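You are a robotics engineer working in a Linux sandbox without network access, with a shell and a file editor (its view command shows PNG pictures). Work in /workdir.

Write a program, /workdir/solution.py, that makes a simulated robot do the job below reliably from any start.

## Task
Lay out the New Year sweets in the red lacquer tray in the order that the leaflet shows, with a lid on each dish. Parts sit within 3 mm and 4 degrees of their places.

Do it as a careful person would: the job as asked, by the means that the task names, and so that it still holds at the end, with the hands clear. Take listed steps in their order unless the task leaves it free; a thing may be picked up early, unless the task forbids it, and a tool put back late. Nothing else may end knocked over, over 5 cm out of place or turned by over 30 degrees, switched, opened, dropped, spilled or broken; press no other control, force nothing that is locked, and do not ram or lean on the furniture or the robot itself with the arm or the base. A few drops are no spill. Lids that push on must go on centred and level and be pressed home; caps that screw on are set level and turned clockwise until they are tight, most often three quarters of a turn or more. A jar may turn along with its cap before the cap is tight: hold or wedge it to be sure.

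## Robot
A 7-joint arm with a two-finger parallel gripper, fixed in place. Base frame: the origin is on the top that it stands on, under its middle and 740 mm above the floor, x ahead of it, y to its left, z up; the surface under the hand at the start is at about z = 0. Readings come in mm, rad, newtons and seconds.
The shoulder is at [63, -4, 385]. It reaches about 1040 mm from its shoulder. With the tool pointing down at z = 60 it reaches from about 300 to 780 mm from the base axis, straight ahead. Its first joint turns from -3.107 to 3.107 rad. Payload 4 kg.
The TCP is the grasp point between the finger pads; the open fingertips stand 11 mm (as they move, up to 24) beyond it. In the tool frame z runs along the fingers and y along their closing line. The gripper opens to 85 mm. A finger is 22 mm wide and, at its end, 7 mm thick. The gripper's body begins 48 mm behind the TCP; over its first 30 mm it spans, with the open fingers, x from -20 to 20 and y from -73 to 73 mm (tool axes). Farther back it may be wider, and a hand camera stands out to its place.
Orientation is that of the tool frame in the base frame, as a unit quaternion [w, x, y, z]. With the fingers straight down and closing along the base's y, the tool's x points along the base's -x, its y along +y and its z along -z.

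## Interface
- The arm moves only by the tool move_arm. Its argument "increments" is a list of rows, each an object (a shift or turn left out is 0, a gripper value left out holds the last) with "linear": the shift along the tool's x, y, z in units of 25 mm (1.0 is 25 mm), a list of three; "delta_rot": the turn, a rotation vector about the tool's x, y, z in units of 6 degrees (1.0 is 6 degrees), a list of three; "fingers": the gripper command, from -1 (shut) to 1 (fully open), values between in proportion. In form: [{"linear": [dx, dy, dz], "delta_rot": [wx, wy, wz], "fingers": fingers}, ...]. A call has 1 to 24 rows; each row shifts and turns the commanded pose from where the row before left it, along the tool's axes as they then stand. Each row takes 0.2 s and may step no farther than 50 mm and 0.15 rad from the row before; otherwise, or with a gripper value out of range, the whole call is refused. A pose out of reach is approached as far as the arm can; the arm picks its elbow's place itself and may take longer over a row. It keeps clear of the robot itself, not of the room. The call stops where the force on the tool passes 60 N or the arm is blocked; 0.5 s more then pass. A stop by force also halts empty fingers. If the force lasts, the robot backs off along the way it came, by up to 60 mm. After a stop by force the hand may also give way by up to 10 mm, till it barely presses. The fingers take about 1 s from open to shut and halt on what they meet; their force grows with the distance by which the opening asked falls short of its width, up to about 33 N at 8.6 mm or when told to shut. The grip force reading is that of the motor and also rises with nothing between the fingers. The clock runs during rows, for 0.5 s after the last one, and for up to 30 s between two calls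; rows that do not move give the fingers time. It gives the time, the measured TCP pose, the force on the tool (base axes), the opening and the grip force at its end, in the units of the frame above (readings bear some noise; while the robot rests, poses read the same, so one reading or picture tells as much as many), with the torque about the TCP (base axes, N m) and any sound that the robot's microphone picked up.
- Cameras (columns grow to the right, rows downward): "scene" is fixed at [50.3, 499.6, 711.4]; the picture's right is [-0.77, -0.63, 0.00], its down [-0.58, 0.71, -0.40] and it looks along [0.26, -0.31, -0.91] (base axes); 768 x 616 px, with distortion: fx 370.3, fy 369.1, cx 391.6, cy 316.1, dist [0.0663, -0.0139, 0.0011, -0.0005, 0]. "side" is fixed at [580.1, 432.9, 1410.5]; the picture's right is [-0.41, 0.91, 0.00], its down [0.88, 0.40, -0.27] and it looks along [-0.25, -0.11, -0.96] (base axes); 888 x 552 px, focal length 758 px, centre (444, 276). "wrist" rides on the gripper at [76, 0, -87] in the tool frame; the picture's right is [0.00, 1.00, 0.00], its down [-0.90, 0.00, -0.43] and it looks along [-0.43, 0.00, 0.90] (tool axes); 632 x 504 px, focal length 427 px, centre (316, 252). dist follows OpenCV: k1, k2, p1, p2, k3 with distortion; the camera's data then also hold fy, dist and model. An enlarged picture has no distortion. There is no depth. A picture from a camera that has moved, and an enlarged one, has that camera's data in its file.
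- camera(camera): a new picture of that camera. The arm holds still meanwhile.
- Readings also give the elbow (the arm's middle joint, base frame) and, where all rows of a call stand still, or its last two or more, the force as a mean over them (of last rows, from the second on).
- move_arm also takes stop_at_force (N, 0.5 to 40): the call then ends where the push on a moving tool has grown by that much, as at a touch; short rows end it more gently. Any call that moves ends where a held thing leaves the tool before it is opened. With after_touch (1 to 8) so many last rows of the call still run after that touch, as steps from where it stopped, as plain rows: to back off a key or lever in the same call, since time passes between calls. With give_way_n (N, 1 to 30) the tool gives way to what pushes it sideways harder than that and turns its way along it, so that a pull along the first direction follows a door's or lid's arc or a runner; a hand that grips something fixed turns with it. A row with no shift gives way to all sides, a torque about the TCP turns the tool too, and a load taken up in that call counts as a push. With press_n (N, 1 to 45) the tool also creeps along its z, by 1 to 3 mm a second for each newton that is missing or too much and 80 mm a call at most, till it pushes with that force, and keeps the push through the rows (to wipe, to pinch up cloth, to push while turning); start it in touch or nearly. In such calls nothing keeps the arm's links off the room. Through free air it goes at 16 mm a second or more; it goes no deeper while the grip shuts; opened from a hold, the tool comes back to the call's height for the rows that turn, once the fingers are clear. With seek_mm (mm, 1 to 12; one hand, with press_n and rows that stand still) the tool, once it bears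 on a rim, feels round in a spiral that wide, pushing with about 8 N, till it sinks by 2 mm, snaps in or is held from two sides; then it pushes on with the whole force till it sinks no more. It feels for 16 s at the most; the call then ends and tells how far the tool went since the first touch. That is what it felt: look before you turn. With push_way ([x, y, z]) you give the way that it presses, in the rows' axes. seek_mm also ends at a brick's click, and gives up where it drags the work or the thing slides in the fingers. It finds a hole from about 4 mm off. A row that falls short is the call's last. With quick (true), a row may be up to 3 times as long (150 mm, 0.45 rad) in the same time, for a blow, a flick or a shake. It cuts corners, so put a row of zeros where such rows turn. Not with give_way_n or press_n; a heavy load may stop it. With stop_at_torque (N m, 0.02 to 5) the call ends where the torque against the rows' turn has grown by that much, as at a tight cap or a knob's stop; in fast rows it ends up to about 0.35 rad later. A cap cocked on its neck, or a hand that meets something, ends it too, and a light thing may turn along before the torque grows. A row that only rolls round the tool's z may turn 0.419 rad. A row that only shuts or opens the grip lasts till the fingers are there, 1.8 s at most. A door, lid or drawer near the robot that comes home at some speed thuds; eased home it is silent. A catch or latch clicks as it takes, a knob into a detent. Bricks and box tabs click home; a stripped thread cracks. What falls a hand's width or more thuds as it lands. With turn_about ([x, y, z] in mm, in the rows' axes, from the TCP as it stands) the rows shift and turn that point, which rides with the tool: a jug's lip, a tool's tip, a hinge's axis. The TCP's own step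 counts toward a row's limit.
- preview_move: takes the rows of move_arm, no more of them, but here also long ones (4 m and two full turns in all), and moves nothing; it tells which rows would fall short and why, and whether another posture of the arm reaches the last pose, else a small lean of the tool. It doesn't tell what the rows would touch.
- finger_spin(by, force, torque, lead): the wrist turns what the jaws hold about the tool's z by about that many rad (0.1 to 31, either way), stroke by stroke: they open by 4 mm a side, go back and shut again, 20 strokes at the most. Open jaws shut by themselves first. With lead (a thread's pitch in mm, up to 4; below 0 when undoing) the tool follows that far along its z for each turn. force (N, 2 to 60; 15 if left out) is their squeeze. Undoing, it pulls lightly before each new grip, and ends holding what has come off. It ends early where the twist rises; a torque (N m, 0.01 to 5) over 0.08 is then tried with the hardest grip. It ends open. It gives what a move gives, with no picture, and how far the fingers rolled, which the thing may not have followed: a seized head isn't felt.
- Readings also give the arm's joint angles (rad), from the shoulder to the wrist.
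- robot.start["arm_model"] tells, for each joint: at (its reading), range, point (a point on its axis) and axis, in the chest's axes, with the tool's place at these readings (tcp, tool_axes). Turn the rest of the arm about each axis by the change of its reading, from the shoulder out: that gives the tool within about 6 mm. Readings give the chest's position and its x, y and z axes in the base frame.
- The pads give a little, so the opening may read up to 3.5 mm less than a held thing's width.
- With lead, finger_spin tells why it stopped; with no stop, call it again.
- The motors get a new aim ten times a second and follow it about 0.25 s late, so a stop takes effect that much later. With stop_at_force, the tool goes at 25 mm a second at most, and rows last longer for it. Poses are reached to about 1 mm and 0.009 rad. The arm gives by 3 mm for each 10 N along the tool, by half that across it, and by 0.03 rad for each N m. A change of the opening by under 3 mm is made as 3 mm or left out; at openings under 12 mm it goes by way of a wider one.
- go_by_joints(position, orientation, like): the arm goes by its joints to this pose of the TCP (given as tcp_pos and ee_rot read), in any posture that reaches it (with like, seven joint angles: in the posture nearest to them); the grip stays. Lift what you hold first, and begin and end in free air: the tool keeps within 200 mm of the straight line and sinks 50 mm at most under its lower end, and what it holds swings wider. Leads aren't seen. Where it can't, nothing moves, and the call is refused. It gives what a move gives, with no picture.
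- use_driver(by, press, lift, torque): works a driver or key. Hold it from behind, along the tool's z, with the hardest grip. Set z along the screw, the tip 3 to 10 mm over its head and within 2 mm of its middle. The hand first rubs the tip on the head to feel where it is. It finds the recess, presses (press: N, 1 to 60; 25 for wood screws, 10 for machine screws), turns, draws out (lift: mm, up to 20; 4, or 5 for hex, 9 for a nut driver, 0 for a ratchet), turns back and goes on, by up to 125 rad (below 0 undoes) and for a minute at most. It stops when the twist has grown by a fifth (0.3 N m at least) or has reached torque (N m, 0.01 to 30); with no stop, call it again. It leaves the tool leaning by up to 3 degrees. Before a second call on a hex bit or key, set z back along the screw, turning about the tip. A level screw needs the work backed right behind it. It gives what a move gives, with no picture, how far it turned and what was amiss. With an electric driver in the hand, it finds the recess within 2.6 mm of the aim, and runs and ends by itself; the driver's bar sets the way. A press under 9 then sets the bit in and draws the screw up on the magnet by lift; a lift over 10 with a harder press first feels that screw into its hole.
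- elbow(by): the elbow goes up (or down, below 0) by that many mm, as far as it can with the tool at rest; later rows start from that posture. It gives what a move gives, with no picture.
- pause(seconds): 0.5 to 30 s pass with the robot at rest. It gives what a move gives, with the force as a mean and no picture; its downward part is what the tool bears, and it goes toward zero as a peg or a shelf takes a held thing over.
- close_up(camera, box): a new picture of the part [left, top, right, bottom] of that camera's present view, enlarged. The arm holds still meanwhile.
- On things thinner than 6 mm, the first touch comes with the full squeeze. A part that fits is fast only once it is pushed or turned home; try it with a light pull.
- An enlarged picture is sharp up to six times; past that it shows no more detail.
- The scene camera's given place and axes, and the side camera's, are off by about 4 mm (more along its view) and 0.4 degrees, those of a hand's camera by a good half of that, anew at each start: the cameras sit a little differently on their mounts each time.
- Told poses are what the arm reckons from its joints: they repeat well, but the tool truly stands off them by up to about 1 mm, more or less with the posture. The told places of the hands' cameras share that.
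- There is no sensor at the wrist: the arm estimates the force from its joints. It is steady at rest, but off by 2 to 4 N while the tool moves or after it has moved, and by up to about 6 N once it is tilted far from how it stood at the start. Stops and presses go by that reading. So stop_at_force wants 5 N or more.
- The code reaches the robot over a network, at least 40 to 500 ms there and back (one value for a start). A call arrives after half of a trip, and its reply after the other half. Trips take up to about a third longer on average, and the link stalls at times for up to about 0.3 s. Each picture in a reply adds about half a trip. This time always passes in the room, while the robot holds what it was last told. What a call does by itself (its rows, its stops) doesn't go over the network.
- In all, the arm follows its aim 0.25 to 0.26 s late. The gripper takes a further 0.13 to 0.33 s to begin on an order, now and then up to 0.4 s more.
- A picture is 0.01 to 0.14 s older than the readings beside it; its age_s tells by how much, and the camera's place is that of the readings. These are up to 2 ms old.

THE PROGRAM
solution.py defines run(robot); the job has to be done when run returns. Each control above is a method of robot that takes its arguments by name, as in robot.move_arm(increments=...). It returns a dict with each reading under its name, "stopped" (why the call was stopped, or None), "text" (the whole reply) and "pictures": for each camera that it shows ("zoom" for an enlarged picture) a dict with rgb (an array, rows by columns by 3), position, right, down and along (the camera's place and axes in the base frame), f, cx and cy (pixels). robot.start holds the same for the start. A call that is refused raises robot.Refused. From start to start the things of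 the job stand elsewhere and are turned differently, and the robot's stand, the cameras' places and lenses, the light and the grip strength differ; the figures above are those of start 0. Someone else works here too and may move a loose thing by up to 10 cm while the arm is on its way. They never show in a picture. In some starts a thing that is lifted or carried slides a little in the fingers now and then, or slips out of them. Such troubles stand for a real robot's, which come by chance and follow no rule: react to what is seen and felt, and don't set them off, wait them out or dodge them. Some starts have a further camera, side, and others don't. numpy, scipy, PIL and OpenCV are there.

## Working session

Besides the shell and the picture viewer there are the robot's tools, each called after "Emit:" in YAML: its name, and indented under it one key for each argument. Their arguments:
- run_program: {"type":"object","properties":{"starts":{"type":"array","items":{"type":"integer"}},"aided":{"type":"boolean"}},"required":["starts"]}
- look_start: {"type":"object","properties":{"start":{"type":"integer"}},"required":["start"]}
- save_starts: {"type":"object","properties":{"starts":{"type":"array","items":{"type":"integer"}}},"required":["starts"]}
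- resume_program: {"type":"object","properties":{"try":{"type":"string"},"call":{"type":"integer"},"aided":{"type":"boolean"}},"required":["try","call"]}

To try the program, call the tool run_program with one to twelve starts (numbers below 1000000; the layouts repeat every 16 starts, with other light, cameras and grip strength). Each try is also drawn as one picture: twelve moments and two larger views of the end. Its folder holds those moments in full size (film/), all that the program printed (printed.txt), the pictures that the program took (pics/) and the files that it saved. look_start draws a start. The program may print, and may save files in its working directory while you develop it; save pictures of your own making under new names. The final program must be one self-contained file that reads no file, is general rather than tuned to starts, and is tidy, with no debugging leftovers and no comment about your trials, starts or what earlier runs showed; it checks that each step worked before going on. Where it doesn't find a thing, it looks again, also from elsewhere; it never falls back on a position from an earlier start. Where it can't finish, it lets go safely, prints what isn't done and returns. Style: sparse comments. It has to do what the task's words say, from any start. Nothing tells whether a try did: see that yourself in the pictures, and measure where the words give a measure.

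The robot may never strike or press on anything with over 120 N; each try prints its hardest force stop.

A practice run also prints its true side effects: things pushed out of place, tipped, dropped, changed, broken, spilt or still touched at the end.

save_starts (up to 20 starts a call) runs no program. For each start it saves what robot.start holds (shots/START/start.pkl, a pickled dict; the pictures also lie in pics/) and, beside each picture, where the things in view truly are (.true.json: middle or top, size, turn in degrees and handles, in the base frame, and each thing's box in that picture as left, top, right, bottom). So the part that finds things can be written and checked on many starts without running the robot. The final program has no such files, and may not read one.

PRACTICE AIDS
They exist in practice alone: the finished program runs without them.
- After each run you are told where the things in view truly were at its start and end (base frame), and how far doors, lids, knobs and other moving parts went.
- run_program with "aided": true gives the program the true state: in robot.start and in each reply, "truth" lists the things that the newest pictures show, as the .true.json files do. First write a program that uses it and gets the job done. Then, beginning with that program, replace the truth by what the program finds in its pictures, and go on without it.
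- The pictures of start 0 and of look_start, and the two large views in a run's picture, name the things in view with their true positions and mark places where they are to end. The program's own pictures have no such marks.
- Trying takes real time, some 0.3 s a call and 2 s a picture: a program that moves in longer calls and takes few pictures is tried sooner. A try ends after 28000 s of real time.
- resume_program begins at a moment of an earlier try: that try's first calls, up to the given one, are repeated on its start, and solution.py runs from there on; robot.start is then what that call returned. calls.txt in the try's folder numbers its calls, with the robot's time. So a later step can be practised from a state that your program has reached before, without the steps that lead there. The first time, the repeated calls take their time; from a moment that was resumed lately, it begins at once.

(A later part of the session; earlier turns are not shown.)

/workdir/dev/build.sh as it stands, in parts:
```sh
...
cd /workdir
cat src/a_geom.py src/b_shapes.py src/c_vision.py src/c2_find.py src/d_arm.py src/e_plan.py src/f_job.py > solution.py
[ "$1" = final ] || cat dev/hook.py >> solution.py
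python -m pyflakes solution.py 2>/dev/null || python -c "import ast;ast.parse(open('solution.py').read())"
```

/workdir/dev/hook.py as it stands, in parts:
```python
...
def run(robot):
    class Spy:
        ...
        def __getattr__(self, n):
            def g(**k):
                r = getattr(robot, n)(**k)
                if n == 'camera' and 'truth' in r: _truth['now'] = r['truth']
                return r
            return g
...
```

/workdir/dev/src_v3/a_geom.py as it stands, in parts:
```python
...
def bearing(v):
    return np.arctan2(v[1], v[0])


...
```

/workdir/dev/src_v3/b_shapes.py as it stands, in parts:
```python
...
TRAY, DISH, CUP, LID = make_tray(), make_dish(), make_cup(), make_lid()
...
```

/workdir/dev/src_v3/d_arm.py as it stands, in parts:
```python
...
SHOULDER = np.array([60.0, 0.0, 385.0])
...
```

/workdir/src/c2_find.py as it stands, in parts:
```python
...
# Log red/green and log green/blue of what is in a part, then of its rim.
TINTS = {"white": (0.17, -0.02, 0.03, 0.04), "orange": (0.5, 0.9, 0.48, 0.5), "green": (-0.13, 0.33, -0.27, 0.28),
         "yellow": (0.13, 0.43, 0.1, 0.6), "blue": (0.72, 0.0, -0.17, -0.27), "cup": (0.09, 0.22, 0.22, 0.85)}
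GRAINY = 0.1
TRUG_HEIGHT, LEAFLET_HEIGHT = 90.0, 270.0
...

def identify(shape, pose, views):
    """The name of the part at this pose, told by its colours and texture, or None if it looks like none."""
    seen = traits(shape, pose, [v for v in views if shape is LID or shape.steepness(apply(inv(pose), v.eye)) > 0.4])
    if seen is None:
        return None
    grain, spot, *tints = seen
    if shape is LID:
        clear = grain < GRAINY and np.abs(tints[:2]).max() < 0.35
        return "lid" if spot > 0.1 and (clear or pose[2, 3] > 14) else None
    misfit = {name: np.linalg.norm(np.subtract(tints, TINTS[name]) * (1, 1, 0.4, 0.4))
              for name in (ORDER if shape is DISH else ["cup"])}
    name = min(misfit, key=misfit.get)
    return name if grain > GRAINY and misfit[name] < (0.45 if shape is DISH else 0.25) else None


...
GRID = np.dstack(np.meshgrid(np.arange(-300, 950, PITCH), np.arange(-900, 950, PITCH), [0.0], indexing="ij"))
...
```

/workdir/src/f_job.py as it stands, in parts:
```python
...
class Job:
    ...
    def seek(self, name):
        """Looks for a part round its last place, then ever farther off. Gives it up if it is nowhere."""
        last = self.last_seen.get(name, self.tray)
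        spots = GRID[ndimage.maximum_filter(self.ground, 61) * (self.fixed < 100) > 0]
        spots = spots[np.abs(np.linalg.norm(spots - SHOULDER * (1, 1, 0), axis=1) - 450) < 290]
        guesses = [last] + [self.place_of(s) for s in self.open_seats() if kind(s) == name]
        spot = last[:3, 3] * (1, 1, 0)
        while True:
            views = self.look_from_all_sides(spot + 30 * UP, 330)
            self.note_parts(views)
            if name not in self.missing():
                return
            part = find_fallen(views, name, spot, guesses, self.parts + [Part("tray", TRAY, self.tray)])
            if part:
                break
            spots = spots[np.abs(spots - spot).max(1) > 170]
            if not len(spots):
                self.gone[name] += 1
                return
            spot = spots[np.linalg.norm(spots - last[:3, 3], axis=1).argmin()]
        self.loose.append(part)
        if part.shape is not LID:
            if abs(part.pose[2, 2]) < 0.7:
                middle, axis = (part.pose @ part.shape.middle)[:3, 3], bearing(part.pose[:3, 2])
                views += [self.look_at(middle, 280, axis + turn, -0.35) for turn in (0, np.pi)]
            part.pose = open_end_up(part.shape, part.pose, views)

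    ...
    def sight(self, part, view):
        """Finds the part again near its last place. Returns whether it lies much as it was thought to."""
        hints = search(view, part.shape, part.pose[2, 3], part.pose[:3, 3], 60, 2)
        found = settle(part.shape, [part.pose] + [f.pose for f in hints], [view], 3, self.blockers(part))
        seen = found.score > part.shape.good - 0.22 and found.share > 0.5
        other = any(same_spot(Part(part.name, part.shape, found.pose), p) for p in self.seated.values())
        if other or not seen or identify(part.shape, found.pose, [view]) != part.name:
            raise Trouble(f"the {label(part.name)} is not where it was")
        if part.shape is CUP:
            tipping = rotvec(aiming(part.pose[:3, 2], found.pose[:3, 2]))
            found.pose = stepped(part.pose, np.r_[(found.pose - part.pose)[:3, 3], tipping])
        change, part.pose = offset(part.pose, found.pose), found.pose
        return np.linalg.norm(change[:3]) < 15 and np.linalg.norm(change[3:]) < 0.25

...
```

```bash
cd /workdir && python - <<'E'
p='src/c2_find.py'; s=open(p).read()
old=s[s.index('TINTS = {'):s.index('GRAINY = ')]
s=s.replace(old,'''TINTS = {"white": (0.14, -0.09, 0.0, -0.02), "orange": (0.49, 0.85, 0.45, 0.44), "green": (-0.17, 0.26, -0.3, 0.23),
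         "yellow": (0.09, 0.36, 0.07, 0.65), "blue": (0.68, -0.07, -0.2, -0.36), "cup": (0.05, 0.16, 0.19, 0.75)}
''')
s=s.replace('''def identify(shape, pose, views):
    """The name of the part at this pose, told by its colours and texture, or None if it looks like none."""''','''def identify(shape, pose, views, expected=None):
    """The name of the part at this pose, told by its colours and texture, or None if it looks like none."""''')
s=s.replace('''    misfit = {name: np.linalg.norm(np.subtract(tints, TINTS[name]) * (1, 1, 0.4, 0.4))
''','''    misfit = {name: np.linalg.norm(np.subtract(tints, TINTS[name]) * (1, 1, 0.4, 0.4)) - 0.08 * (name == expected)
''')
s=s.replace("(0.45 if shape is DISH else 0.25)","(0.45 if shape is DISH else 0.28)")
open(p,'w').write(s)
p='src/f_job.py'; s=open(p).read()
s=s.replace("identify(part.shape, found.pose, [view]) != part.name","identify(part.shape, found.pose, [view], part.name) != part.name")
old='''        spots = GRID[ndimage.maximum_filter(self.ground, 61) * (self.fixed < 100) > 0]
        spots = spots[np.abs(np.linalg.norm(spots - SHOULDER * (1, 1, 0), axis=1) - 450) < 290]
'''
new='''        spots = GRID[ndimage.maximum_filter(self.ground, 61) * (self.fixed < 100) > 0]
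        out = (spots - SHOULDER).T
        spots = spots[(np.abs(np.hypot(*out[:2]) - 470) < 270) & (np.abs(bearing(out) + 0.15) < 1.65)]
'''
assert old in s; s=s.replace(old,new)
open(p,'w').write(s)
p='dev/hook.py'; s=open(p).read()
s=s.replace("""                r = getattr(robot, n)(**k)
""","""                r = getattr(robot, n)(**k)
                if r.get('t', 0) > 2200: raise RuntimeError('dev time limit')
""")
open(p,'w').write(s)
E
dev/build.sh; python dev/names.py
```

```text
unused ['_', '__init__', '__post_init__']
undefined []
attrs? []
long [] lines 1545
```

Emit:
run_program:
  starts: [103,230,233,238,217,221,219,218]

```text
start 103: the program ran to its end; ended at 796 s after 397 calls; force stops 0; side effects: none; picture: runs/021_start103/film.png
truly, at the start (base frame, mm): red lacquer tray middle [315.0, 192.0, 10.0], turned -94.0 degrees; white sweet dish middle [250.0, 641.0, 23.0], turned 55.0 degrees; clear petal lid middle [358.0, -5.0, 20.0], turned 168.0 degrees; orange sweet dish middle [409.0, 608.0, 25.0], turned 105.0 degrees; clear petal lid middle [389.0, -112.0, 20.0], turned -90.0 degrees; green sweet dish middle [255.0, 500.0, 25.0], turned -90.0 degrees; clear petal lid middle [389.0, -200.0, 20.0], turned -90.0 degrees; yellow sweet dish middle [389.0, 412.0, 25.0], turned -90.0 degrees; clear petal lid middle [248.0, 16.0, 20.0], turned 98.0 degrees; blue sweet dish middle [389.0, 500.0, 25.0], turned -90.0 degrees; clear petal lid middle [243.0, -158.0, 20.0], turned 147.0 degrees; gold lotus seed cup middle [284.0, 408.0, 39.0], turned -94.0 degrees; sweet tray leaflet middle [561.0, 342.0, 133.0], turned -91.0 degrees; sweet dish board middle [322.0, 500.0, 4.0], turned -90.0 degrees
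truly, at the end (base frame, mm): red lacquer tray middle [315.0, 192.0, 10.0], turned -94.0 degrees; white sweet dish middle [252.0, 196.0, 27.0], turned 177.0 degrees; clear petal lid middle [300.0, 254.0, 50.0], turned 104.0 degrees; orange sweet dish middle [292.0, 133.0, 27.0], turned -112.0 degrees; clear petal lid middle [251.0, 196.0, 50.0], turned 177.0 degrees; green sweet dish middle [363.0, 152.0, 27.0], turned -40.0 degrees; clear petal lid middle [363.0, 152.0, 50.0], turned -40.0 degrees; yellow sweet dish middle [368.0, 226.0, 27.0], turned 32.0 degrees; clear petal lid middle [368.0, 227.0, 50.0], turned 32.0 degrees; blue sweet dish middle [299.0, 254.0, 27.0], turned 104.0 degrees; clear petal lid middle [292.0, 133.0, 50.0], turned -111.0 degrees; gold lotus seed cup middle [314.0, 192.0, 41.0], turned -114.0 degrees; sweet tray leaflet middle [561.0, 342.0, 133.0], turned -91.0 degrees; sweet dish board middle [322.0, 500.0, 4.0], turned -90.0 degrees; dish lid board middle [322.0, -112.0, 4.0], turned -90.0 degrees
Trying again: the green dish slipped out of the fingers
All is in place.

start 230: the program ran to its end; ended at 821 s after 453 calls; force stops 0; side effects: none; picture: runs/021_start230/film.png
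truly, at the start (base frame, mm): red lacquer tray middle [358.0, -48.0, 10.0], turned 128.0 degrees; white sweet dish middle [638.0, 282.0, 25.0], turned -61.0 degrees; clear petal lid middle [300.0, -257.0, 20.0], turned -137.0 degrees; orange sweet dish middle [762.0, 190.0, 25.0], turned 121.0 degrees; clear petal lid middle [236.0, -318.0, 20.0], turned -137.0 degrees; green sweet dish middle [558.0, 208.0, 25.0], turned 51.0 degrees; clear petal lid middle [61.0, -260.0, 20.0], turned 33.0 degrees; yellow sweet dish middle [553.0, 37.0, 25.0], turned -102.0 degrees; clear petal lid middle [207.0, -138.0, 20.0], turned 28.0 degrees; blue sweet dish middle [662.0, 111.0, 25.0], turned -131.0 degrees; clear petal lid middle [144.0, -220.0, 20.0], turned -137.0 degrees; gold lotus seed cup middle [503.0, 133.0, 39.0], turned -131.0 degrees; dish lid board middle [190.0, -269.0, 4.0], turned -137.0 degrees; sweet tray leaflet middle [711.0, -102.0, 133.0], turned -134.0 degrees
truly, at the end (base frame, mm): red lacquer tray middle [358.0, -48.0, 10.0], turned 128.0 degrees; white sweet dish middle [338.0, 10.0, 27.0], turned 109.0 degrees; clear petal lid middle [297.0, -50.0, 50.0], turned -179.0 degrees; orange sweet dish middle [297.0, -51.0, 27.0], turned -179.0 degrees; clear petal lid middle [343.0, -109.0, 50.0], turned -106.0 degrees; green sweet dish middle [342.0, -108.0, 27.0], turned -106.0 degrees; clear petal lid middle [409.0, -9.0, 50.0], turned 37.0 degrees; yellow sweet dish middle [412.0, -83.0, 27.0], turned -35.0 degrees; clear petal lid middle [339.0, 10.0, 50.0], turned 110.0 degrees; blue sweet dish middle [408.0, -9.0, 27.0], turned 37.0 degrees; clear petal lid middle [413.0, -83.0, 50.0], turned -34.0 degrees; gold lotus seed cup middle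 [359.0, -49.0, 41.0], turned -157.0 degrees; sweet tray leaflet middle [711.0, -102.0, 133.0], turned -134.0 degrees; dish lid board middle [190.0, -269.0, 4.0], turned -137.0 degrees; sweet dish board middle [611.0, 155.0, 4.0], turned -131.0 degrees
Trying again: the yellow dish does not sit right
Trying again: the blue dish slipped out of the fingers
All is in place.

start 233: the program ran to its end; ended at 580 s after 331 calls; force stops 0; side effects: none; picture: runs/021_start233/film.png
truly, at the start (base frame, mm): red lacquer tray middle [319.0, 207.0, 10.0], turned -88.0 degrees; white sweet dish middle [286.0, 622.0, 25.0], turned 3.0 degrees; clear petal lid middle [393.0, 7.0, 20.0], turned -23.0 degrees; orange sweet dish middle [391.0, 591.0, 25.0], turned -91.0 degrees; clear petal lid middle [389.0, -112.0, 20.0], turned -90.0 degrees; green sweet dish middle [255.0, 506.0, 25.0], turned -91.0 degrees; clear petal lid middle [389.0, -200.0, 20.0], turned -90.0 degrees; yellow sweet dish middle [387.0, 415.0, 25.0], turned -91.0 degrees; clear petal lid middle [207.0, -11.0, 20.0], turned 176.0 degrees; blue sweet dish middle [389.0, 503.0, 25.0], turned -91.0 degrees; clear petal lid middle [263.0, -155.0, 20.0], turned -161.0 degrees; gold lotus seed cup middle [266.0, 387.0, 39.0], turned -67.0 degrees; sweet tray leaflet middle [575.0, 370.0, 133.0], turned -90.0 degrees; sweet dish board middle [322.0, 505.0, 4.0], turned -91.0 degrees
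truly, at the end (base frame, mm): red lacquer tray middle [319.0, 207.0, 10.0], turned -88.0 degrees; white sweet dish middle [257.0, 205.0, 27.0], turned -178.0 degrees; clear petal lid middle [299.0, 266.0, 50.0], turned 110.0 degrees; orange sweet dish middle [303.0, 146.0, 27.0], turned -106.0 degrees; clear petal lid middle [258.0, 205.0, 50.0], turned -178.0 degrees; green sweet dish middle [372.0, 171.0, 27.0], turned -35.0 degrees; clear petal lid middle [370.0, 245.0, 50.0], turned 37.0 degrees; yellow sweet dish middle [369.0, 245.0, 27.0], turned 38.0 degrees; clear petal lid middle [304.0, 146.0, 50.0], turned -106.0 degrees; blue sweet dish middle [298.0, 266.0, 27.0], turned 110.0 degrees; clear petal lid middle [372.0, 171.0, 50.0], turned -34.0 degrees; gold lotus seed cup middle [320.0, 208.0, 41.0], turned -94.0 degrees; sweet tray leaflet middle [575.0, 370.0, 133.0], turned -90.0 degrees; dish lid board middle [322.0, -112.0, 4.0], turned -90.0 degrees; sweet dish board middle [322.0, 505.0, 4.0], turned -91.0 degrees
All is in place.

start 238: the program ran to its end; ended at 662 s after 340 calls; force stops 0; side effects: none; picture: runs/021_start238/film.png
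truly, at the start (base frame, mm): red lacquer tray middle [339.0, -119.0, 10.0], turned -117.0 degrees; white sweet dish middle [539.0, 219.0, 25.0], turned -159.0 degrees; clear petal lid middle [240.0, -315.0, 20.0], turned 172.0 degrees; orange sweet dish middle [649.0, 134.0, 25.0], turned 39.0 degrees; clear petal lid middle [161.0, -390.0, 20.0], turned -135.0 degrees; green sweet dish middle [482.0, 142.0, 25.0], turned -138.0 degrees; clear petal lid middle [98.0, -452.0, 20.0], turned -135.0 degrees; yellow sweet dish middle [505.0, -17.0, 25.0], turned -138.0 degrees; clear petal lid middle [128.0, -233.0, 20.0], turned -135.0 degrees; blue sweet dish middle [571.0, 42.0, 25.0], turned -138.0 degrees; clear petal lid middle [10.0, -339.0, 20.0], turned -124.0 degrees; gold lotus seed cup middle [399.0, 85.0, 39.0], turned -116.0 degrees; sweet tray leaflet middle [698.0, -118.0, 133.0], turned -135.0 degrees; sweet dish board middle [527.0, 92.0, 4.0], turned -138.0 degrees
truly, at the end (base frame, mm): red lacquer tray middle [339.0, -119.0, 10.0], turned -117.0 degrees; white sweet dish middle [281.0, -91.0, 27.0], turned 153.0 degrees; clear petal lid middle [292.0, -163.0, 50.0], turned -135.0 degrees; orange sweet dish middle [293.0, -163.0, 27.0], turned -135.0 degrees; clear petal lid middle [400.0, -109.0, 50.0], turned 9.0 degrees; green sweet dish middle [368.0, -175.0, 27.0], turned -63.0 degrees; clear petal lid middle [281.0, -91.0, 50.0], turned 153.0 degrees; yellow sweet dish middle [400.0, -109.0, 27.0], turned 9.0 degrees; clear petal lid middle [368.0, -175.0, 50.0], turned -63.0 degrees; blue sweet dish middle [348.0, -57.0, 27.0], turned 81.0 degrees; clear petal lid middle [347.0, -57.0, 50.0], turned 81.0 degrees; gold lotus seed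 cup middle [338.0, -119.0, 41.0], turned -157.0 degrees; sweet dish board middle [527.0, 92.0, 4.0], turned -138.0 degrees; sweet tray leaflet middle [698.0, -118.0, 133.0], turned -135.0 degrees; dish lid board middle [113.0, -342.0, 4.0], turned -135.0 degrees
All is in place.

start 217: the program ran to its end; ended at 639 s after 366 calls; force stops 0; side effects: none; picture: runs/021_start217/film.png
truly, at the start (base frame, mm): red lacquer tray middle [319.0, 207.0, 10.0], turned -88.0 degrees; white sweet dish middle [286.0, 622.0, 25.0], turned 3.0 degrees; clear petal lid middle [393.0, 7.0, 20.0], turned -23.0 degrees; orange sweet dish middle [390.0, 591.0, 25.0], turned -91.0 degrees; clear petal lid middle [389.0, -112.0, 20.0], turned -90.0 degrees; green sweet dish middle [254.0, 506.0, 25.0], turned -91.0 degrees; clear petal lid middle [389.0, -200.0, 20.0], turned -90.0 degrees; yellow sweet dish middle [387.0, 415.0, 25.0], turned -91.0 degrees; clear petal lid middle [207.0, -11.0, 20.0], turned 176.0 degrees; blue sweet dish middle [388.0, 503.0, 25.0], turned -91.0 degrees; clear petal lid middle [263.0, -155.0, 20.0], turned -161.0 degrees; gold lotus seed cup middle [266.0, 387.0, 39.0], turned -67.0 degrees; sweet tray leaflet middle [575.0, 370.0, 133.0], turned -90.0 degrees; sweet dish board middle [321.0, 505.0, 4.0], turned -91.0 degrees
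truly, at the end (base frame, mm): red lacquer tray middle [319.0, 207.0, 10.0], turned -88.0 degrees; white sweet dish middle [258.0, 204.0, 27.0], turned -178.0 degrees; clear petal lid middle [299.0, 266.0, 50.0], turned 110.0 degrees; orange sweet dish middle [303.0, 147.0, 27.0], turned -106.0 degrees; clear petal lid middle [371.0, 245.0, 50.0], turned 38.0 degrees; green sweet dish middle [372.0, 171.0, 27.0], turned -34.0 degrees; clear petal lid middle [373.0, 171.0, 50.0], turned -34.0 degrees; yellow sweet dish middle [370.0, 245.0, 27.0], turned 38.0 degrees; clear petal lid middle [258.0, 204.0, 50.0], turned -178.0 degrees; blue sweet dish middle [299.0, 266.0, 27.0], turned 110.0 degrees; clear petal lid middle [303.0, 147.0, 50.0], turned -106.0 degrees; gold lotus seed cup middle [320.0, 207.0, 41.0], turned -94.0 degrees; sweet tray leaflet middle [575.0, 370.0, 133.0], turned -90.0 degrees; sweet dish board middle [321.0, 505.0, 4.0], turned -91.0 degrees; dish lid board middle [322.0, -112.0, 4.0], turned -90.0 degrees
All is in place.

start 221: the program ran to its end; ended at 860 s after 428 calls; force stops 0; side effects: none; picture: runs/021_start221/film.png
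truly, at the start (base frame, mm): red lacquer tray middle [288.0, 230.0, 10.0], turned -107.0 degrees; white sweet dish middle [206.0, 653.0, 25.0], turned -174.0 degrees; clear petal lid middle [389.0, 26.0, 20.0], turned -90.0 degrees; orange sweet dish middle [378.0, 665.0, 25.0], turned 172.0 degrees; clear petal lid middle [374.0, -65.0, 20.0], turned 72.0 degrees; green sweet dish middle [245.0, 542.0, 25.0], turned -91.0 degrees; clear petal lid middle [389.0, -150.0, 20.0], turned -90.0 degrees; yellow sweet dish middle [358.0, 428.0, 25.0], turned 147.0 degrees; clear petal lid middle [255.0, 26.0, 20.0], turned -90.0 degrees; blue sweet dish middle [379.0, 539.0, 25.0], turned -91.0 degrees; clear petal lid middle [204.0, -122.0, 20.0], turned -175.0 degrees; gold lotus seed cup middle [207.0, 429.0, 39.0], turned -14.0 degrees; dish lid board middle [322.0, -62.0, 4.0], turned -90.0 degrees
truly, at the end (base frame, mm): red lacquer tray middle [288.0, 230.0, 10.0], turned -107.0 degrees; white sweet dish middle [227.0, 249.0, 27.0], turned 163.0 degrees; clear petal lid middle [326.0, 181.0, 50.0], turned -52.0 degrees; orange sweet dish middle [251.0, 178.0, 27.0], turned -125.0 degrees; clear petal lid middle [227.0, 249.0, 50.0], turned 163.0 degrees; green sweet dish middle [326.0, 180.0, 27.0], turned -52.0 degrees; clear petal lid middle [286.0, 292.0, 50.0], turned 90.0 degrees; yellow sweet dish middle [347.0, 251.0, 27.0], turned 19.0 degrees; clear petal lid middle [346.0, 251.0, 50.0], turned 20.0 degrees; blue sweet dish middle [286.0, 292.0, 27.0], turned 91.0 degrees; clear petal lid middle [251.0, 179.0, 50.0], turned -125.0 degrees; gold lotus seed cup middle [287.0, 230.0, 41.0], turned -41.0 degrees; dish lid board middle [322.0, -62.0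, 4.0], turned -90.0 degrees; sweet dish board middle [312.0, 541.0, 4.0], turned -91.0 degrees; sweet tray leaflet middle [557.0, 463.0, 133.0], turned -90.0 degrees
Trying again: the orange dish slipped out of the fingers
Trying again: the green dish is not seen in the fingers
Trying again: the cup slipped out of the fingers
Trying again: the lid slipped out of the fingers
All is in place.

start 219: the program ran to its end; ended at 661 s after 360 calls; force stops 0; side effects: none; picture: runs/021_start219/film.png
truly, at the start (base frame, mm): red lacquer tray middle [284.0, 190.0, 10.0], turned 60.0 degrees; white sweet dish middle [279.0, 639.0, 24.0], turned 5.0 degrees; clear petal lid middle [389.0, -24.0, 20.0], turned -90.0 degrees; orange sweet dish middle [389.0, 588.0, 25.0], turned -90.0 degrees; clear petal lid middle [389.0, -112.0, 20.0], turned -90.0 degrees; green sweet dish middle [266.0, 527.0, 25.0], turned -93.0 degrees; clear petal lid middle [389.0, -200.0, 20.0], turned -90.0 degrees; yellow sweet dish middle [408.0, 377.0, 25.0], turned 82.0 degrees; clear petal lid middle [245.0, -14.0, 20.0], turned 105.0 degrees; blue sweet dish middle [389.0, 500.0, 25.0], turned -90.0 degrees; clear petal lid middle [232.0, -110.0, 20.0], turned -96.0 degrees; gold lotus seed cup middle [287.0, 407.0, 39.0], turned -173.0 degrees; sweet dish board middle [322.0, 500.0, 4.0], turned -90.0 degrees; sweet tray leaflet middle [575.0, 367.0, 133.0], turned -90.0 degrees
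truly, at the end (base frame, mm): red lacquer tray middle [284.0, 190.0, 10.0], turned 60.0 degrees; white sweet dish middle [221.0, 184.0, 27.0], turned -174.0 degrees; clear petal lid middle [260.0, 249.0, 50.0], turned 114.0 degrees; orange sweet dish middle [272.0, 129.0, 27.0], turned -102.0 degrees; clear petal lid middle [271.0, 129.0, 50.0], turned -102.0 degrees; green sweet dish middle [339.0, 160.0, 27.0], turned -31.0 degrees; clear petal lid middle [340.0, 160.0, 50.0], turned -30.0 degrees; yellow sweet dish middle [331.0, 233.0, 27.0], turned 42.0 degrees; clear petal lid middle [222.0, 185.0, 50.0], turned -174.0 degrees; blue sweet dish middle [259.0, 248.0, 27.0], turned 114.0 degrees; clear petal lid middle [331.0, 234.0, 50.0], turned 42.0 degrees; gold lotus seed cup middle [285.0, 191.0, 41.0], turned 163.0 degrees; sweet tray leaflet middle [575.0, 367.0, 133.0], turned -90.0 degrees; sweet dish board middle [322.0, 500.0, 4.0], turned -90.0 degrees; dish lid board middle [322.0, -112.0, 4.0], turned -90.0 degrees
Trying again: the lid is not where it was
All is in place.

start 218: the program ran to its end; ended at 781 s after 412 calls; force stops 0; side effects: none; picture: runs/021_start218/film.png
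truly, at the start (base frame, mm): red lacquer tray middle [328.0, -127.0, 10.0], turned -142.0 degrees; white sweet dish middle [552.0, 287.0, 22.0], turned -154.0 degrees; clear petal lid middle [212.0, -289.0, 20.0], turned -37.0 degrees; orange sweet dish middle [690.0, 85.0, 25.0], turned 130.0 degrees; clear petal lid middle [136.0, -367.0, 20.0], turned 51.0 degrees; green sweet dish middle [499.0, 138.0, 25.0], turned -135.0 degrees; clear petal lid middle [98.0, -452.0, 20.0], turned -135.0 degrees; yellow sweet dish middle [501.0, -30.0, 25.0], turned 36.0 degrees; clear petal lid middle [128.0, -233.0, 20.0], turned -135.0 degrees; blue sweet dish middle [593.0, 43.0, 25.0], turned -135.0 degrees; clear petal lid middle [45.0, -281.0, 20.0], turned -125.0 degrees; gold lotus seed cup middle [436.0, 76.0, 39.0], turned -135.0 degrees; sweet dish board middle [546.0, 91.0, 4.0], turned -135.0 degrees; sweet tray leaflet middle [633.0, -180.0, 133.0], turned -135.0 degrees
truly, at the end (base frame, mm): red lacquer tray middle [328.0, -127.0, 10.0], turned -142.0 degrees; white sweet dish middle [290.0, -76.0, 27.0], turned 129.0 degrees; clear petal lid middle [290.0, -75.0, 50.0], turned 129.0 degrees; orange sweet dish middle [268.0, -148.0, 27.0], turned -159.0 degrees; clear petal lid middle [331.0, -189.0, 50.0], turned -87.0 degrees; green sweet dish middle [331.0, -188.0, 27.0], turned -87.0 degrees; clear petal lid middle [267.0, -148.0, 50.0], turned -160.0 degrees; yellow sweet dish middle [390.0, -144.0, 27.0], turned -16.0 degrees; clear petal lid middle [390.0, -143.0, 50.0], turned -15.0 degrees; blue sweet dish middle [362.0, -74.0, 27.0], turned 56.0 degrees; clear petal lid middle [363.0, -74.0, 50.0], turned 56.0 degrees; gold lotus seed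 cup middle [329.0, -125.0, 41.0], turned -172.0 degrees; sweet tray leaflet middle [633.0, -180.0, 133.0], turned -135.0 degrees; dish lid board middle [113.0, -342.0, 4.0], turned -135.0 degrees; sweet dish board middle [546.0, 91.0, 4.0], turned -135.0 degrees
Trying again: the green dish is not where it was
Trying again: the green dish slipped out of the fingers
All is in place.
```

```bash
cd /workdir; ls runs/021_start221 runs/021_start221/film | head -40; ls runs/021_start221/pics | head -5; tail -3 runs/021_start221/calls.txt | cut -c1-300; for s in 230 221; do echo == $s; grep -v "    mv" runs/021_start$s/log.txt | grep -B7 -A4 "TROUBLE" | cut -c1-170 | head -60; done
```

```text
runs/021_start221:
calls.txt
film
film.png
log.txt
pics
pics.pkl
printed.txt
solution.py

runs/021_start221/film:
00_0s.png
01_24s.png
02_61s.png
03_111s.png
04_141s.png
05_208s.png
06_265s.png
07_368s.png
08_457s.png
09_571s.png
10_785s.png
11_860s.png
000_scene.json
000_scene.png
000_side.json
000_side.png
000_wrist.json
426 837.8 s elbow
427 838.1 s camera
428 859.5 s move_arm
== 230
  fit pic52 dish [412.05 -84.76   8.57 -34.32   0.92] score 0.96 share 1.00 d [ 2.6  1.1 -1.4] [-0.8 -0.4  2.4] 
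  fit pic53 tray [358.68 -48.81  -0.05 107.26   0.  ] score 0.84 share 0.45 d [-0.3 -0.7 -0.1] [ 0. -0.  0.] 
  fit pic53 tray [358.66 -48.87  -0.08 107.28   0.  ] score 0.85 share 0.45 d [-0.  -0.1 -0. ] [ 0. -0.  0.] 
  fit pic53 dish [410.99 -83.45  10.52 -33.92   0.85] score 0.99 share 1.00 d [1.8 3.1 0.6] [ 0.9 -0.   2.8] 
  fit pic54 tray [358.18 -48.65  -0.06 107.28   0.  ] score 0.65 share 0.40 d [-0.5  0.2  0. ] [-0. -0. -0.] 
  fit pic54 tray [358.11 -48.62  -0.03 107.28   0.  ] score 0.63 share 0.40 d [-0.1  0.   0. ] [-0. -0. -0.] 
  fit pic54 dish [410.48 -83.99  10.18 -33.99   0.73] score 0.95 share 0.86 d [1.9 2.3 0.2] [-0.7  0.2  2.7] 
TROUBLE the yellow dish does not sit right
SEEK yellow [408.6  -86.29   9.97 -36.72   0.  ] gone {} pics 58 cpu 720
    yellow [411.07 -83.55   9.57 -33.93   0.25] 
    true []
PLAN yellow [411.07 -83.55   9.57 -33.93   0.25] -> yellow grasp 0  lean 0.0 tilt 0.0 margins 113 109 roll 1.2 1.2 crowd [1.3] [1.3]
--
  fit pic63 tray [359.01 -48.71  -0.09 109.84   0.  ] score 0.69 share 0.39 d [ 0.1  0.  -0. ] [-0. -0. -0.] 
  fit pic63 dish [411.7  -84.24   9.93 -34.06   0.  ] score 1.00 share 1.00 d [ 0.6 -0.2  0. ] [0.  0.  0.1] 
SET yellow [0.55 0.19 0.   0.1  0.  ] t 392.1 cpu 763
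PLAN blue [ 661.56  111.42    7.61 -130.79    1.35] -> blue grasp 0  lean 0.0 tilt 0.02 margins 109 99 roll -0.9 2.3 crowd [0.] [1.3]
  fit pic64 dish [ 662.3   110.88    7.3  -131.16    0.  ] score 1.00 share 1.00 d [ 0.7 -0.5 -0.3] [-0.3 -1.3 -0.4] 
  fit pic65 dish [ 662.25  110.93    8.02 -131.12    0.  ] score 1.00 share 1.00 d [-0.1  0.1  0.7] [-0. -0.  0.] 
  fit pic66 dish [ 662.69  110.66   37.94 -131.28    0.46] score 1.00 share 0.82 d [-0.6  0.1 -0.1] [-0.1 -0.1  0.1] 
TROUBLE the blue dish slipped out of the fingers
TROUBLE the blue dish slipped out of the fingers
SEEK blue [585.17  40.83  58.99 -70.58   0.21] gone {} pics 70 cpu 808
    blue [594.01  62.56   7.43 -85.8    0.15] 
    cup [503.07 132.8    7.88   0.04   0.56] 
    true []
== 221
  fit pic21 tray [287.47 229.36  -0.02 163.35   0.  ] score 0.94 share 0.67 d [0.1 0.1 0. ] [ 0.  -0.   0.1] 
  fit pic21 dish [227.06 248.51   9.99 163.12   0.01] score 1.00 share 1.00 d [-0.1  1.1  0. ] [-0.  -0.  -0.2] 
SET white [ 0.37 -1.04  0.   -0.23  0.  ] t 149.3 cpu 425
PLAN orange [376.49 664.99   7.19 171.52   0.77] -> orange grasp 0  lean 0.1 tilt 0.09 margins 19 21 roll 0.3 1.9 crowd [0.] [1.]
  fit pic22 dish [377.66 664.78   8.03 171.89   0.  ] score 1.00 share 1.00 d [ 1.2 -0.2  0.8] [ 0.7 -0.3  0.4] 
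  fit pic23 dish [377.54 664.67   7.84 171.76   0.  ] score 1.00 share 1.00 d [-0.1 -0.1 -0.2] [ 0.   0.  -0.1] 
  fit pic24 dish [377.77 665.3   37.85 171.72   0.19] score 1.00 share 0.80 d [0.  0.1 0.1] [-0.1  0.1  0.1] 
TROUBLE the orange dish slipped out of the fingers
TROUBLE the orange dish slipped out of the fingers
SEEK orange [ 308.5   584.66   86.67 -177.83    0.06] gone {} pics 28 cpu 491
    orange [327.27 629.61   7.23 175.89   0.34] 
    blue [378.84 539.07   7.63 -91.19   0.1 ] 
    green [245.09 542.08   7.53 -91.31   0.49] 
--
  fit pic36 tray [287.46 229.34   0.05 163.32   0.  ] score 0.81 share 0.56 d [-0.2 -0.1  0.1] [-0.  -0.   0.1] 
  fit pic36 dish [ 251.34  177.73   10.05 -124.76    0.  ] score 1.00 share 1.00 d [-0.3  0.2 -0. ] [-0.  -0.  -0.1] 
SET orange [-0.01 -0.34  0.   -0.07  0.  ] t 269.6 cpu 581
PLAN green [245.09 542.08   7.53 -91.31   0.49] -> green grasp 0  lean 0.0 tilt 0.01 margins 157 71 roll -1.3 0.1 crowd [0.3] [1.3]
  fit pic37 dish [244.58 542.31   8.62 -91.37   0.  ] score 0.97 share 1.00 d [-0.5  0.2  1.1] [-0.   0.5 -0.1] 
  fit pic38 dish [244.52 542.3    8.28 -91.35   0.  ] score 0.98 share 1.00 d [-0.1 -0.  -0.3] [-0. -0.  0.] 
  fit pic39 dish [243.95 542.06  38.81 -91.52   0.24] score 0.38 share 0.76 d [-0.4 -0.2  0.1] [ 0. -0. -0.] 
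TROUBLE the green dish is not seen in the fingers
TROUBLE the green dish slipped out of the fingers
SEEK green [244.7  542.26  38.48 -91.49   0.26] gone {} pics 43 cpu 627
    green [245.83 541.87   7.68 -91.14   0.12] 
    blue [378.93 538.97   7.94 -91.22   0.4 ] 
    cup [207.01 428.64   7.93   0.04   0.23] 
--
  fit pic59 tray [288.12 229.44  -0.22 163.53   0.  ] score 0.89 share 0.17 d [-0.  0.  0.] [-0. -0.  0.] 
  fit pic60 tray [287.62 229.59  -0.23 163.66   0.  ] score 0.94 share 0.33 d [-0.5  0.2 -0. ] [ 0.  -0.   0.1] 
  fit pic60 dish [285.74 292.6    9.82  91.44   0.  ] score 1.00 share 1.00 d [-0.1  0.   0.1] [-0.  -0.  -0.2] 
SET blue [ 0.04  0.06  0.   -0.21  0.  ] t 449.0 cpu 770
PLAN cup [207.01 428.64   7.93   0.04   0.23] -> cup grasp 0  lean -0.05 tilt 0.05 margins 199 80 roll 1.9 -1.0 crowd [0.] [3.3]
  fit pic61 cup [207.7  429.29   8.19   0.     0.  ] score 0.91 share 1.00 d [0.7 0.7 0.3] [ 0.2 -0.1 -0. ] 
  fit pic62 cup [207.68 429.22   8.33   0.04   0.  ] score 0.86 share 1.00 d [-0.  -0.1  0.1] [-0.  0. -0.] 
TROUBLE the cup slipped out of the fingers
TROUBLE the cup slipped out of the fingers
SEEK cup [208.05 429.77  38.54   0.24   0.48] gone {} pics 66 cpu 806
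    cup [207.55 429.46   7.55  -0.03   0.08] 
    true []
PLAN cup [207.55 429.46   7.55  -0.03   0.08] -> cup grasp 0  lean -0.05 tilt 0.05 margins 198 80 roll 1.9 -1.0 crowd [0.] [3.3]
--
  fit pic94 dish [346.07 250.32  10.02  19.09   0.  ] score 0.83 share 0.85 d [-0.1 -0.   0. ] [ 0. -0. -0.] 
  fit pic95 lid [346.11 250.79  38.96  19.45   0.  ] score 0.72 share 1.00 d [ 0.   0.5 -0.1] [ 0.  -0.   0.4] 
SET lid on yellow [0.22 0.45 0.   0.35 0.  ] t 727.5 cpu 1104
PLAN lid [ 204.76 -121.89    7.86 -174.41    0.83] -> lid on orange grasp 0  lean -0.3 tilt 0.29 margins 28 109 roll 0.4 -0.0 crowd [0.5] [1.9]
  fit pic96 lid [ 202.69 -121.93    7.38 -174.57    0.  ] score 0.97 share 1.00 d [-2.1 -0.  -0.5] [-0.2  0.8 -0.2] 
  fit pic97 lid [ 202.84 -121.86    7.53 -174.56    0.  ] score 0.96 share 1.00 d [0.1 0.1 0.2] [-0.  0.  0.] 
  fit pic98 lid [ 203.38 -121.79   37.57 -174.29    0.  ] score 0.85 share 0.73 d [ 0.3 -0.1  0.1] [0.1 0.1 0.2] 
TROUBLE the lid slipped out of the fingers
TROUBLE the lid slipped out of the fingers
SEEK lid [ 235.78   62.16   84.4  -141.24    0.4 ] gone {} pics 102 cpu 1159
    lid [ 246.94   16.89    7.33 -154.54    0.28] 
    true []
PLAN lid [ 246.94   16.89    7.33 -154.54    0.28] -> lid on orange grasp 0  lean -0.3 tilt 0.3 margins 38 109 roll 0.1 -0.0 crowd [0.] [1.9]
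```

```bash
cd /workdir && grep -v "    mv" runs/021_start230/log.txt | grep -E "tray|PLAN|SET|TROUBLE|SEEK" | cut -c1-150 | head -64
```

```text
SURVEY tray [358.7  -48.27   0.01 109.89   0.  ] mount [ 0.96 -1.96 -0.86  0.06  0.06  0.01] pics 28 cpu 449
PLAN white [638.5  281.51   8.03 -60.89   0.22] -> white grasp 0  lean 0.0 tilt 0.0 margins 85 28 roll 0.1 -2.8 crowd [0.] [1.2]
  fit pic31 tray [358.54 -48.28   0.07 109.81   0.  ] score 0.77 share 0.54 d [-0.2 -0.   0.1] [ 0.  -0.  -0.1] 
  fit pic32 tray [358.58 -48.34   0.1  109.84   0.  ] score 0.81 share 0.42 d [ 0.  -0.1  0. ] [-0.  0.  0.] 
  fit pic33 tray [358.35 -48.56   0.16 109.8    0.  ] score 0.82 share 0.65 d [-0.2 -0.2  0.1] [-0. -0. -0.] 
SET white [-0.48 -0.6   0.   -0.36  0.  ] t 187.4 cpu 519
PLAN orange [762.39 189.46   6.93 120.77   1.02] -> orange grasp 0  lean 0.25 tilt 0.23 margins 73 23 roll 0.3 2.1 crowd [0.] [1.]
  fit pic37 tray [358.59 -48.75   0.25 109.78   0.  ] score 0.71 share 0.54 d [ 0.2 -0.2  0.1] [ 0.  0. -0.] 
  fit pic38 tray [358.6  -48.61   0.23 109.76   0.  ] score 0.79 share 0.28 d [ 0.   0.1 -0. ] [-0.  0. -0.] 
  fit pic39 tray [358.77 -48.59   0.14 109.83   0.  ] score 0.73 share 0.56 d [ 0.2  0.  -0.1] [-0.   0.   0.1] 
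SET orange [-0.49  0.37  0.   -0.09  0.  ] t 234.5 cpu 584
PLAN green [557.99 208.29   7.99  50.74   0.7 ] -> green grasp 0  lean 0.0 tilt 0.01 margins 185 52 roll 2.1 0.1 crowd [2.4] [1.3]
  fit pic43 tray [358.65 -48.99   0.12 109.73   0.  ] score 0.68 share 0.43 d [-0.1 -0.4 -0. ] [-0.  -0.  -0.1] 
  fit pic44 tray [358.66 -48.91   0.14 109.76   0.  ] score 0.74 share 0.40 d [0.  0.1 0. ] [-0. -0.  0.] 
  fit pic45 tray [358.72 -48.97   0.12 109.82   0.  ] score 0.64 share 0.45 d [ 0.1 -0.1 -0. ] [-0.  -0.   0.1] 
SET green [-0.74  0.59  0.    0.23  0.  ] t 275.8 cpu 635
PLAN yellow [ 553.22   36.36    7.66 -102.55    0.05] -> yellow grasp 0  lean 0.0 tilt 0.0 margins 234 111 roll -0.3 1.2 crowd [0.] [1.3]
  fit pic49 tray [358.76 -48.51   0.16 109.88   0.  ] score 0.85 share 0.41 d [0.  0.5 0. ] [-0.  -0.   0.1] 
  fit pic50 tray [358.89 -48.57   0.15 109.85   0.  ] score 0.76 share 0.37 d [ 0.1 -0.1 -0. ] [ 0.  0. -0.] 
  fit pic51 tray [359.09 -48.72   0.07 107.15   0.  ] score 0.81 share 0.32 d [ 0.2 -0.1 -0.1] [ 0.  -0.  -2.7] 
  fit pic52 tray [359.01 -48.17   0.03 107.2    0.  ] score 0.79 share 0.53 d [-0.1  0.5 -0. ] [-0.  0.  0.] 
  fit pic52 tray [359.01 -48.15   0.01 107.25   0.  ] score 0.79 share 0.53 d [ 0.  0. -0.] [0.  0.  0.1] 
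  fit pic53 tray [358.68 -48.81  -0.05 107.26   0.  ] score 0.84 share 0.45 d [-0.3 -0.7 -0.1] [ 0. -0.  0.] 
  fit pic53 tray [358.66 -48.87  -0.08 107.28   0.  ] score 0.85 share 0.45 d [-0.  -0.1 -0. ] [ 0. -0.  0.] 
  fit pic54 tray [358.18 -48.65  -0.06 107.28   0.  ] score 0.65 share 0.40 d [-0.5  0.2  0. ] [-0. -0. -0.] 
  fit pic54 tray [358.11 -48.62  -0.03 107.28   0.  ] score 0.63 share 0.40 d [-0.1  0.   0. ] [-0. -0. -0.] 
TROUBLE the yellow dish does not sit right
SEEK yellow [408.6  -86.29   9.97 -36.72   0.  ] gone {} pics 58 cpu 720
PLAN yellow [411.07 -83.55   9.57 -33.93   0.25] -> yellow grasp 0  lean 0.0 tilt 0.0 margins 113 109 roll 1.2 1.2 crowd [1.3] [1.3]
  fit pic61 tray [358.77 -48.81  -0.01 109.87   0.  ] score 0.89 share 0.38 d [ 0.7 -0.2  0. ] [-0.  -0.   2.6] 
  fit pic62 tray [358.93 -48.75  -0.04 109.88   0.  ] score 0.73 share 0.37 d [ 0.2  0.1 -0. ] [-0.  0.  0.] 
  fit pic63 tray [359.01 -48.71  -0.09 109.84   0.  ] score 0.69 share 0.39 d [ 0.1  0.  -0. ] [-0. -0. -0.] 
SET yellow [0.55 0.19 0.   0.1  0.  ] t 392.1 cpu 763
PLAN blue [ 661.56  111.42    7.61 -130.79    1.35] -> blue grasp 0  lean 0.0 tilt 0.02 margins 109 99 roll -0.9 2.3 crowd [0.] [1.3]
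TROUBLE the blue dish slipped out of the fingers
TROUBLE the blue dish slipped out of the fingers
SEEK blue [585.17  40.83  58.99 -70.58   0.21] gone {} pics 70 cpu 808
PLAN blue [594.01  62.56   7.43 -85.8    0.15] -> blue grasp 0  lean 0.0 tilt 0.0 margins 190 99 roll -0.0 2.3 crowd [0.] [1.3]
  fit pic73 tray [358.84 -48.32  -0.13 109.98   0.  ] score 0.89 share 0.35 d [-0.2  0.4 -0. ] [-0.  -0.   0.1] 
  fit pic74 tray [358.89 -48.29  -0.12 109.98   0.  ] score 0.90 share 0.19 d [0. 0. 0.] [-0.  0.  0.] 
  fit pic75 tray [358.95 -47.99  -0.17 110.08   0.  ] score 0.83 share 0.32 d [ 0.1  0.3 -0. ] [-0.  -0.   0.1] 
SET blue [-0.36  0.01  0.   -0.16  0.  ] t 480.9 cpu 858
PLAN cup [503.07 132.8    7.88   0.04   0.56] -> cup grasp 0  lean -0.05 tilt 0.05 margins 203 68 roll -2.4 -0.0 crowd [0.] [3.3]
  fit pic79 tray [358.57 -48.1   -0.25 110.     0.  ] score 0.85 share 0.23 d [-0.4 -0.1 -0.1] [-0.  -0.  -0.1] 
  fit pic80 tray [358.48 -48.82  -0.24 109.34   0.  ] score 0.87 share 0.11 d [-0.1 -0.7  0. ] [-0.   0.  -0.7] 
  fit pic81 tray [358.18 -48.68  -0.23 109.24   0.  ] score 0.83 share 0.14 d [-0.3  0.1  0. ] [-0.  -0.  -0.1] 
  fit pic82 tray [358.46 -48.55  -0.22 109.24   0.  ] score 0.88 share 0.20 d [0.3 0.1 0. ] [-0.  0. -0.] 
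  fit pic82 tray [358.51 -48.55  -0.21 109.24   0.  ] score 0.91 share 0.20 d [0. 0. 0.] [-0.  0.  0.] 
  fit pic83 tray [358.87 -48.61  -0.19 109.24   0.  ] score 0.84 share 0.20 d [ 0.4 -0.1  0. ] [0. 0. 0.] 
  fit pic83 tray [358.9  -48.62  -0.17 109.24   0.  ] score 0.84 share 0.19 d [ 0. -0.  0.] [ 0. -0.  0.] 
  fit pic84 tray [358.93 -48.49  -0.17 109.26   0.  ] score 0.79 share 0.26 d [0.  0.1 0. ] [-0.  0.  0.] 
  fit pic84 tray [358.93 -48.48  -0.16 109.27   0.  ] score 0.79 share 0.26 d [0. 0. 0.] [0. 0. 0.] 
SET cup [-0.56 -0.48  0.    0.    0.  ] t 540.4 cpu 929
PLAN lid [ 237.2  -315.07    9.   -139.26    3.19] -> lid on green grasp 0  lean 0.0 tilt 0.06 margins 131 51 roll 1.8 1.6 crowd [0.] [0.9]
SET lid on green [-0.4   0.71  0.    0.07  0.  ] t 581.1 cpu 980
PLAN lid [ 299.19 -259.94    5.37 -136.27    1.93] -> lid on orange grasp 0  lean -0.1 tilt 0.13 margins 118 24 roll 1.2 -0.0 crowd [0.] [1.1]
SET lid on orange [-0.31 -0.02  0.   -0.14  0.  ] t 633.8 cpu 1058
PLAN lid [ 144.3  -219.24    7.02 -136.95    0.66] -> lid on yellow grasp 0  lean -0.15 tilt 0.15 margins 29 160 roll -0.6 0.1 crowd [0.] [1.]
SET lid on yellow [ 1.28  0.55  0.   -0.24  0.  ] t 679.5 cpu 1126
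PLAN lid [  61.52 -259.82    6.96   32.78    0.56] -> lid on blue grasp 0  lean 0.15 tilt 0.14 margins 47 71 roll 2.5 1.1 crowd [0.2] [1.2]
SET lid on blue [ 0.69 -0.32  0.   -0.32  0.  ] t 719.9 cpu 1183
PLAN lid [ 207.17 -137.44    6.58   28.04    0.21] -> lid on white grasp 0  lean 0.3 tilt 0.3 margins 22 41 roll -2.5 -1.9 crowd [0.] [0.9]
SET lid on white [-0.28 -0.42  0.   -0.16  0.  ] t 783.7 cpu 1273
  fit pic119 tray [358.57 -48.57   0.03 109.65   0.  ] score 0.85 share 0.20 d [-0.2  0.4  0. ] [-0. -0. -0.] 
```

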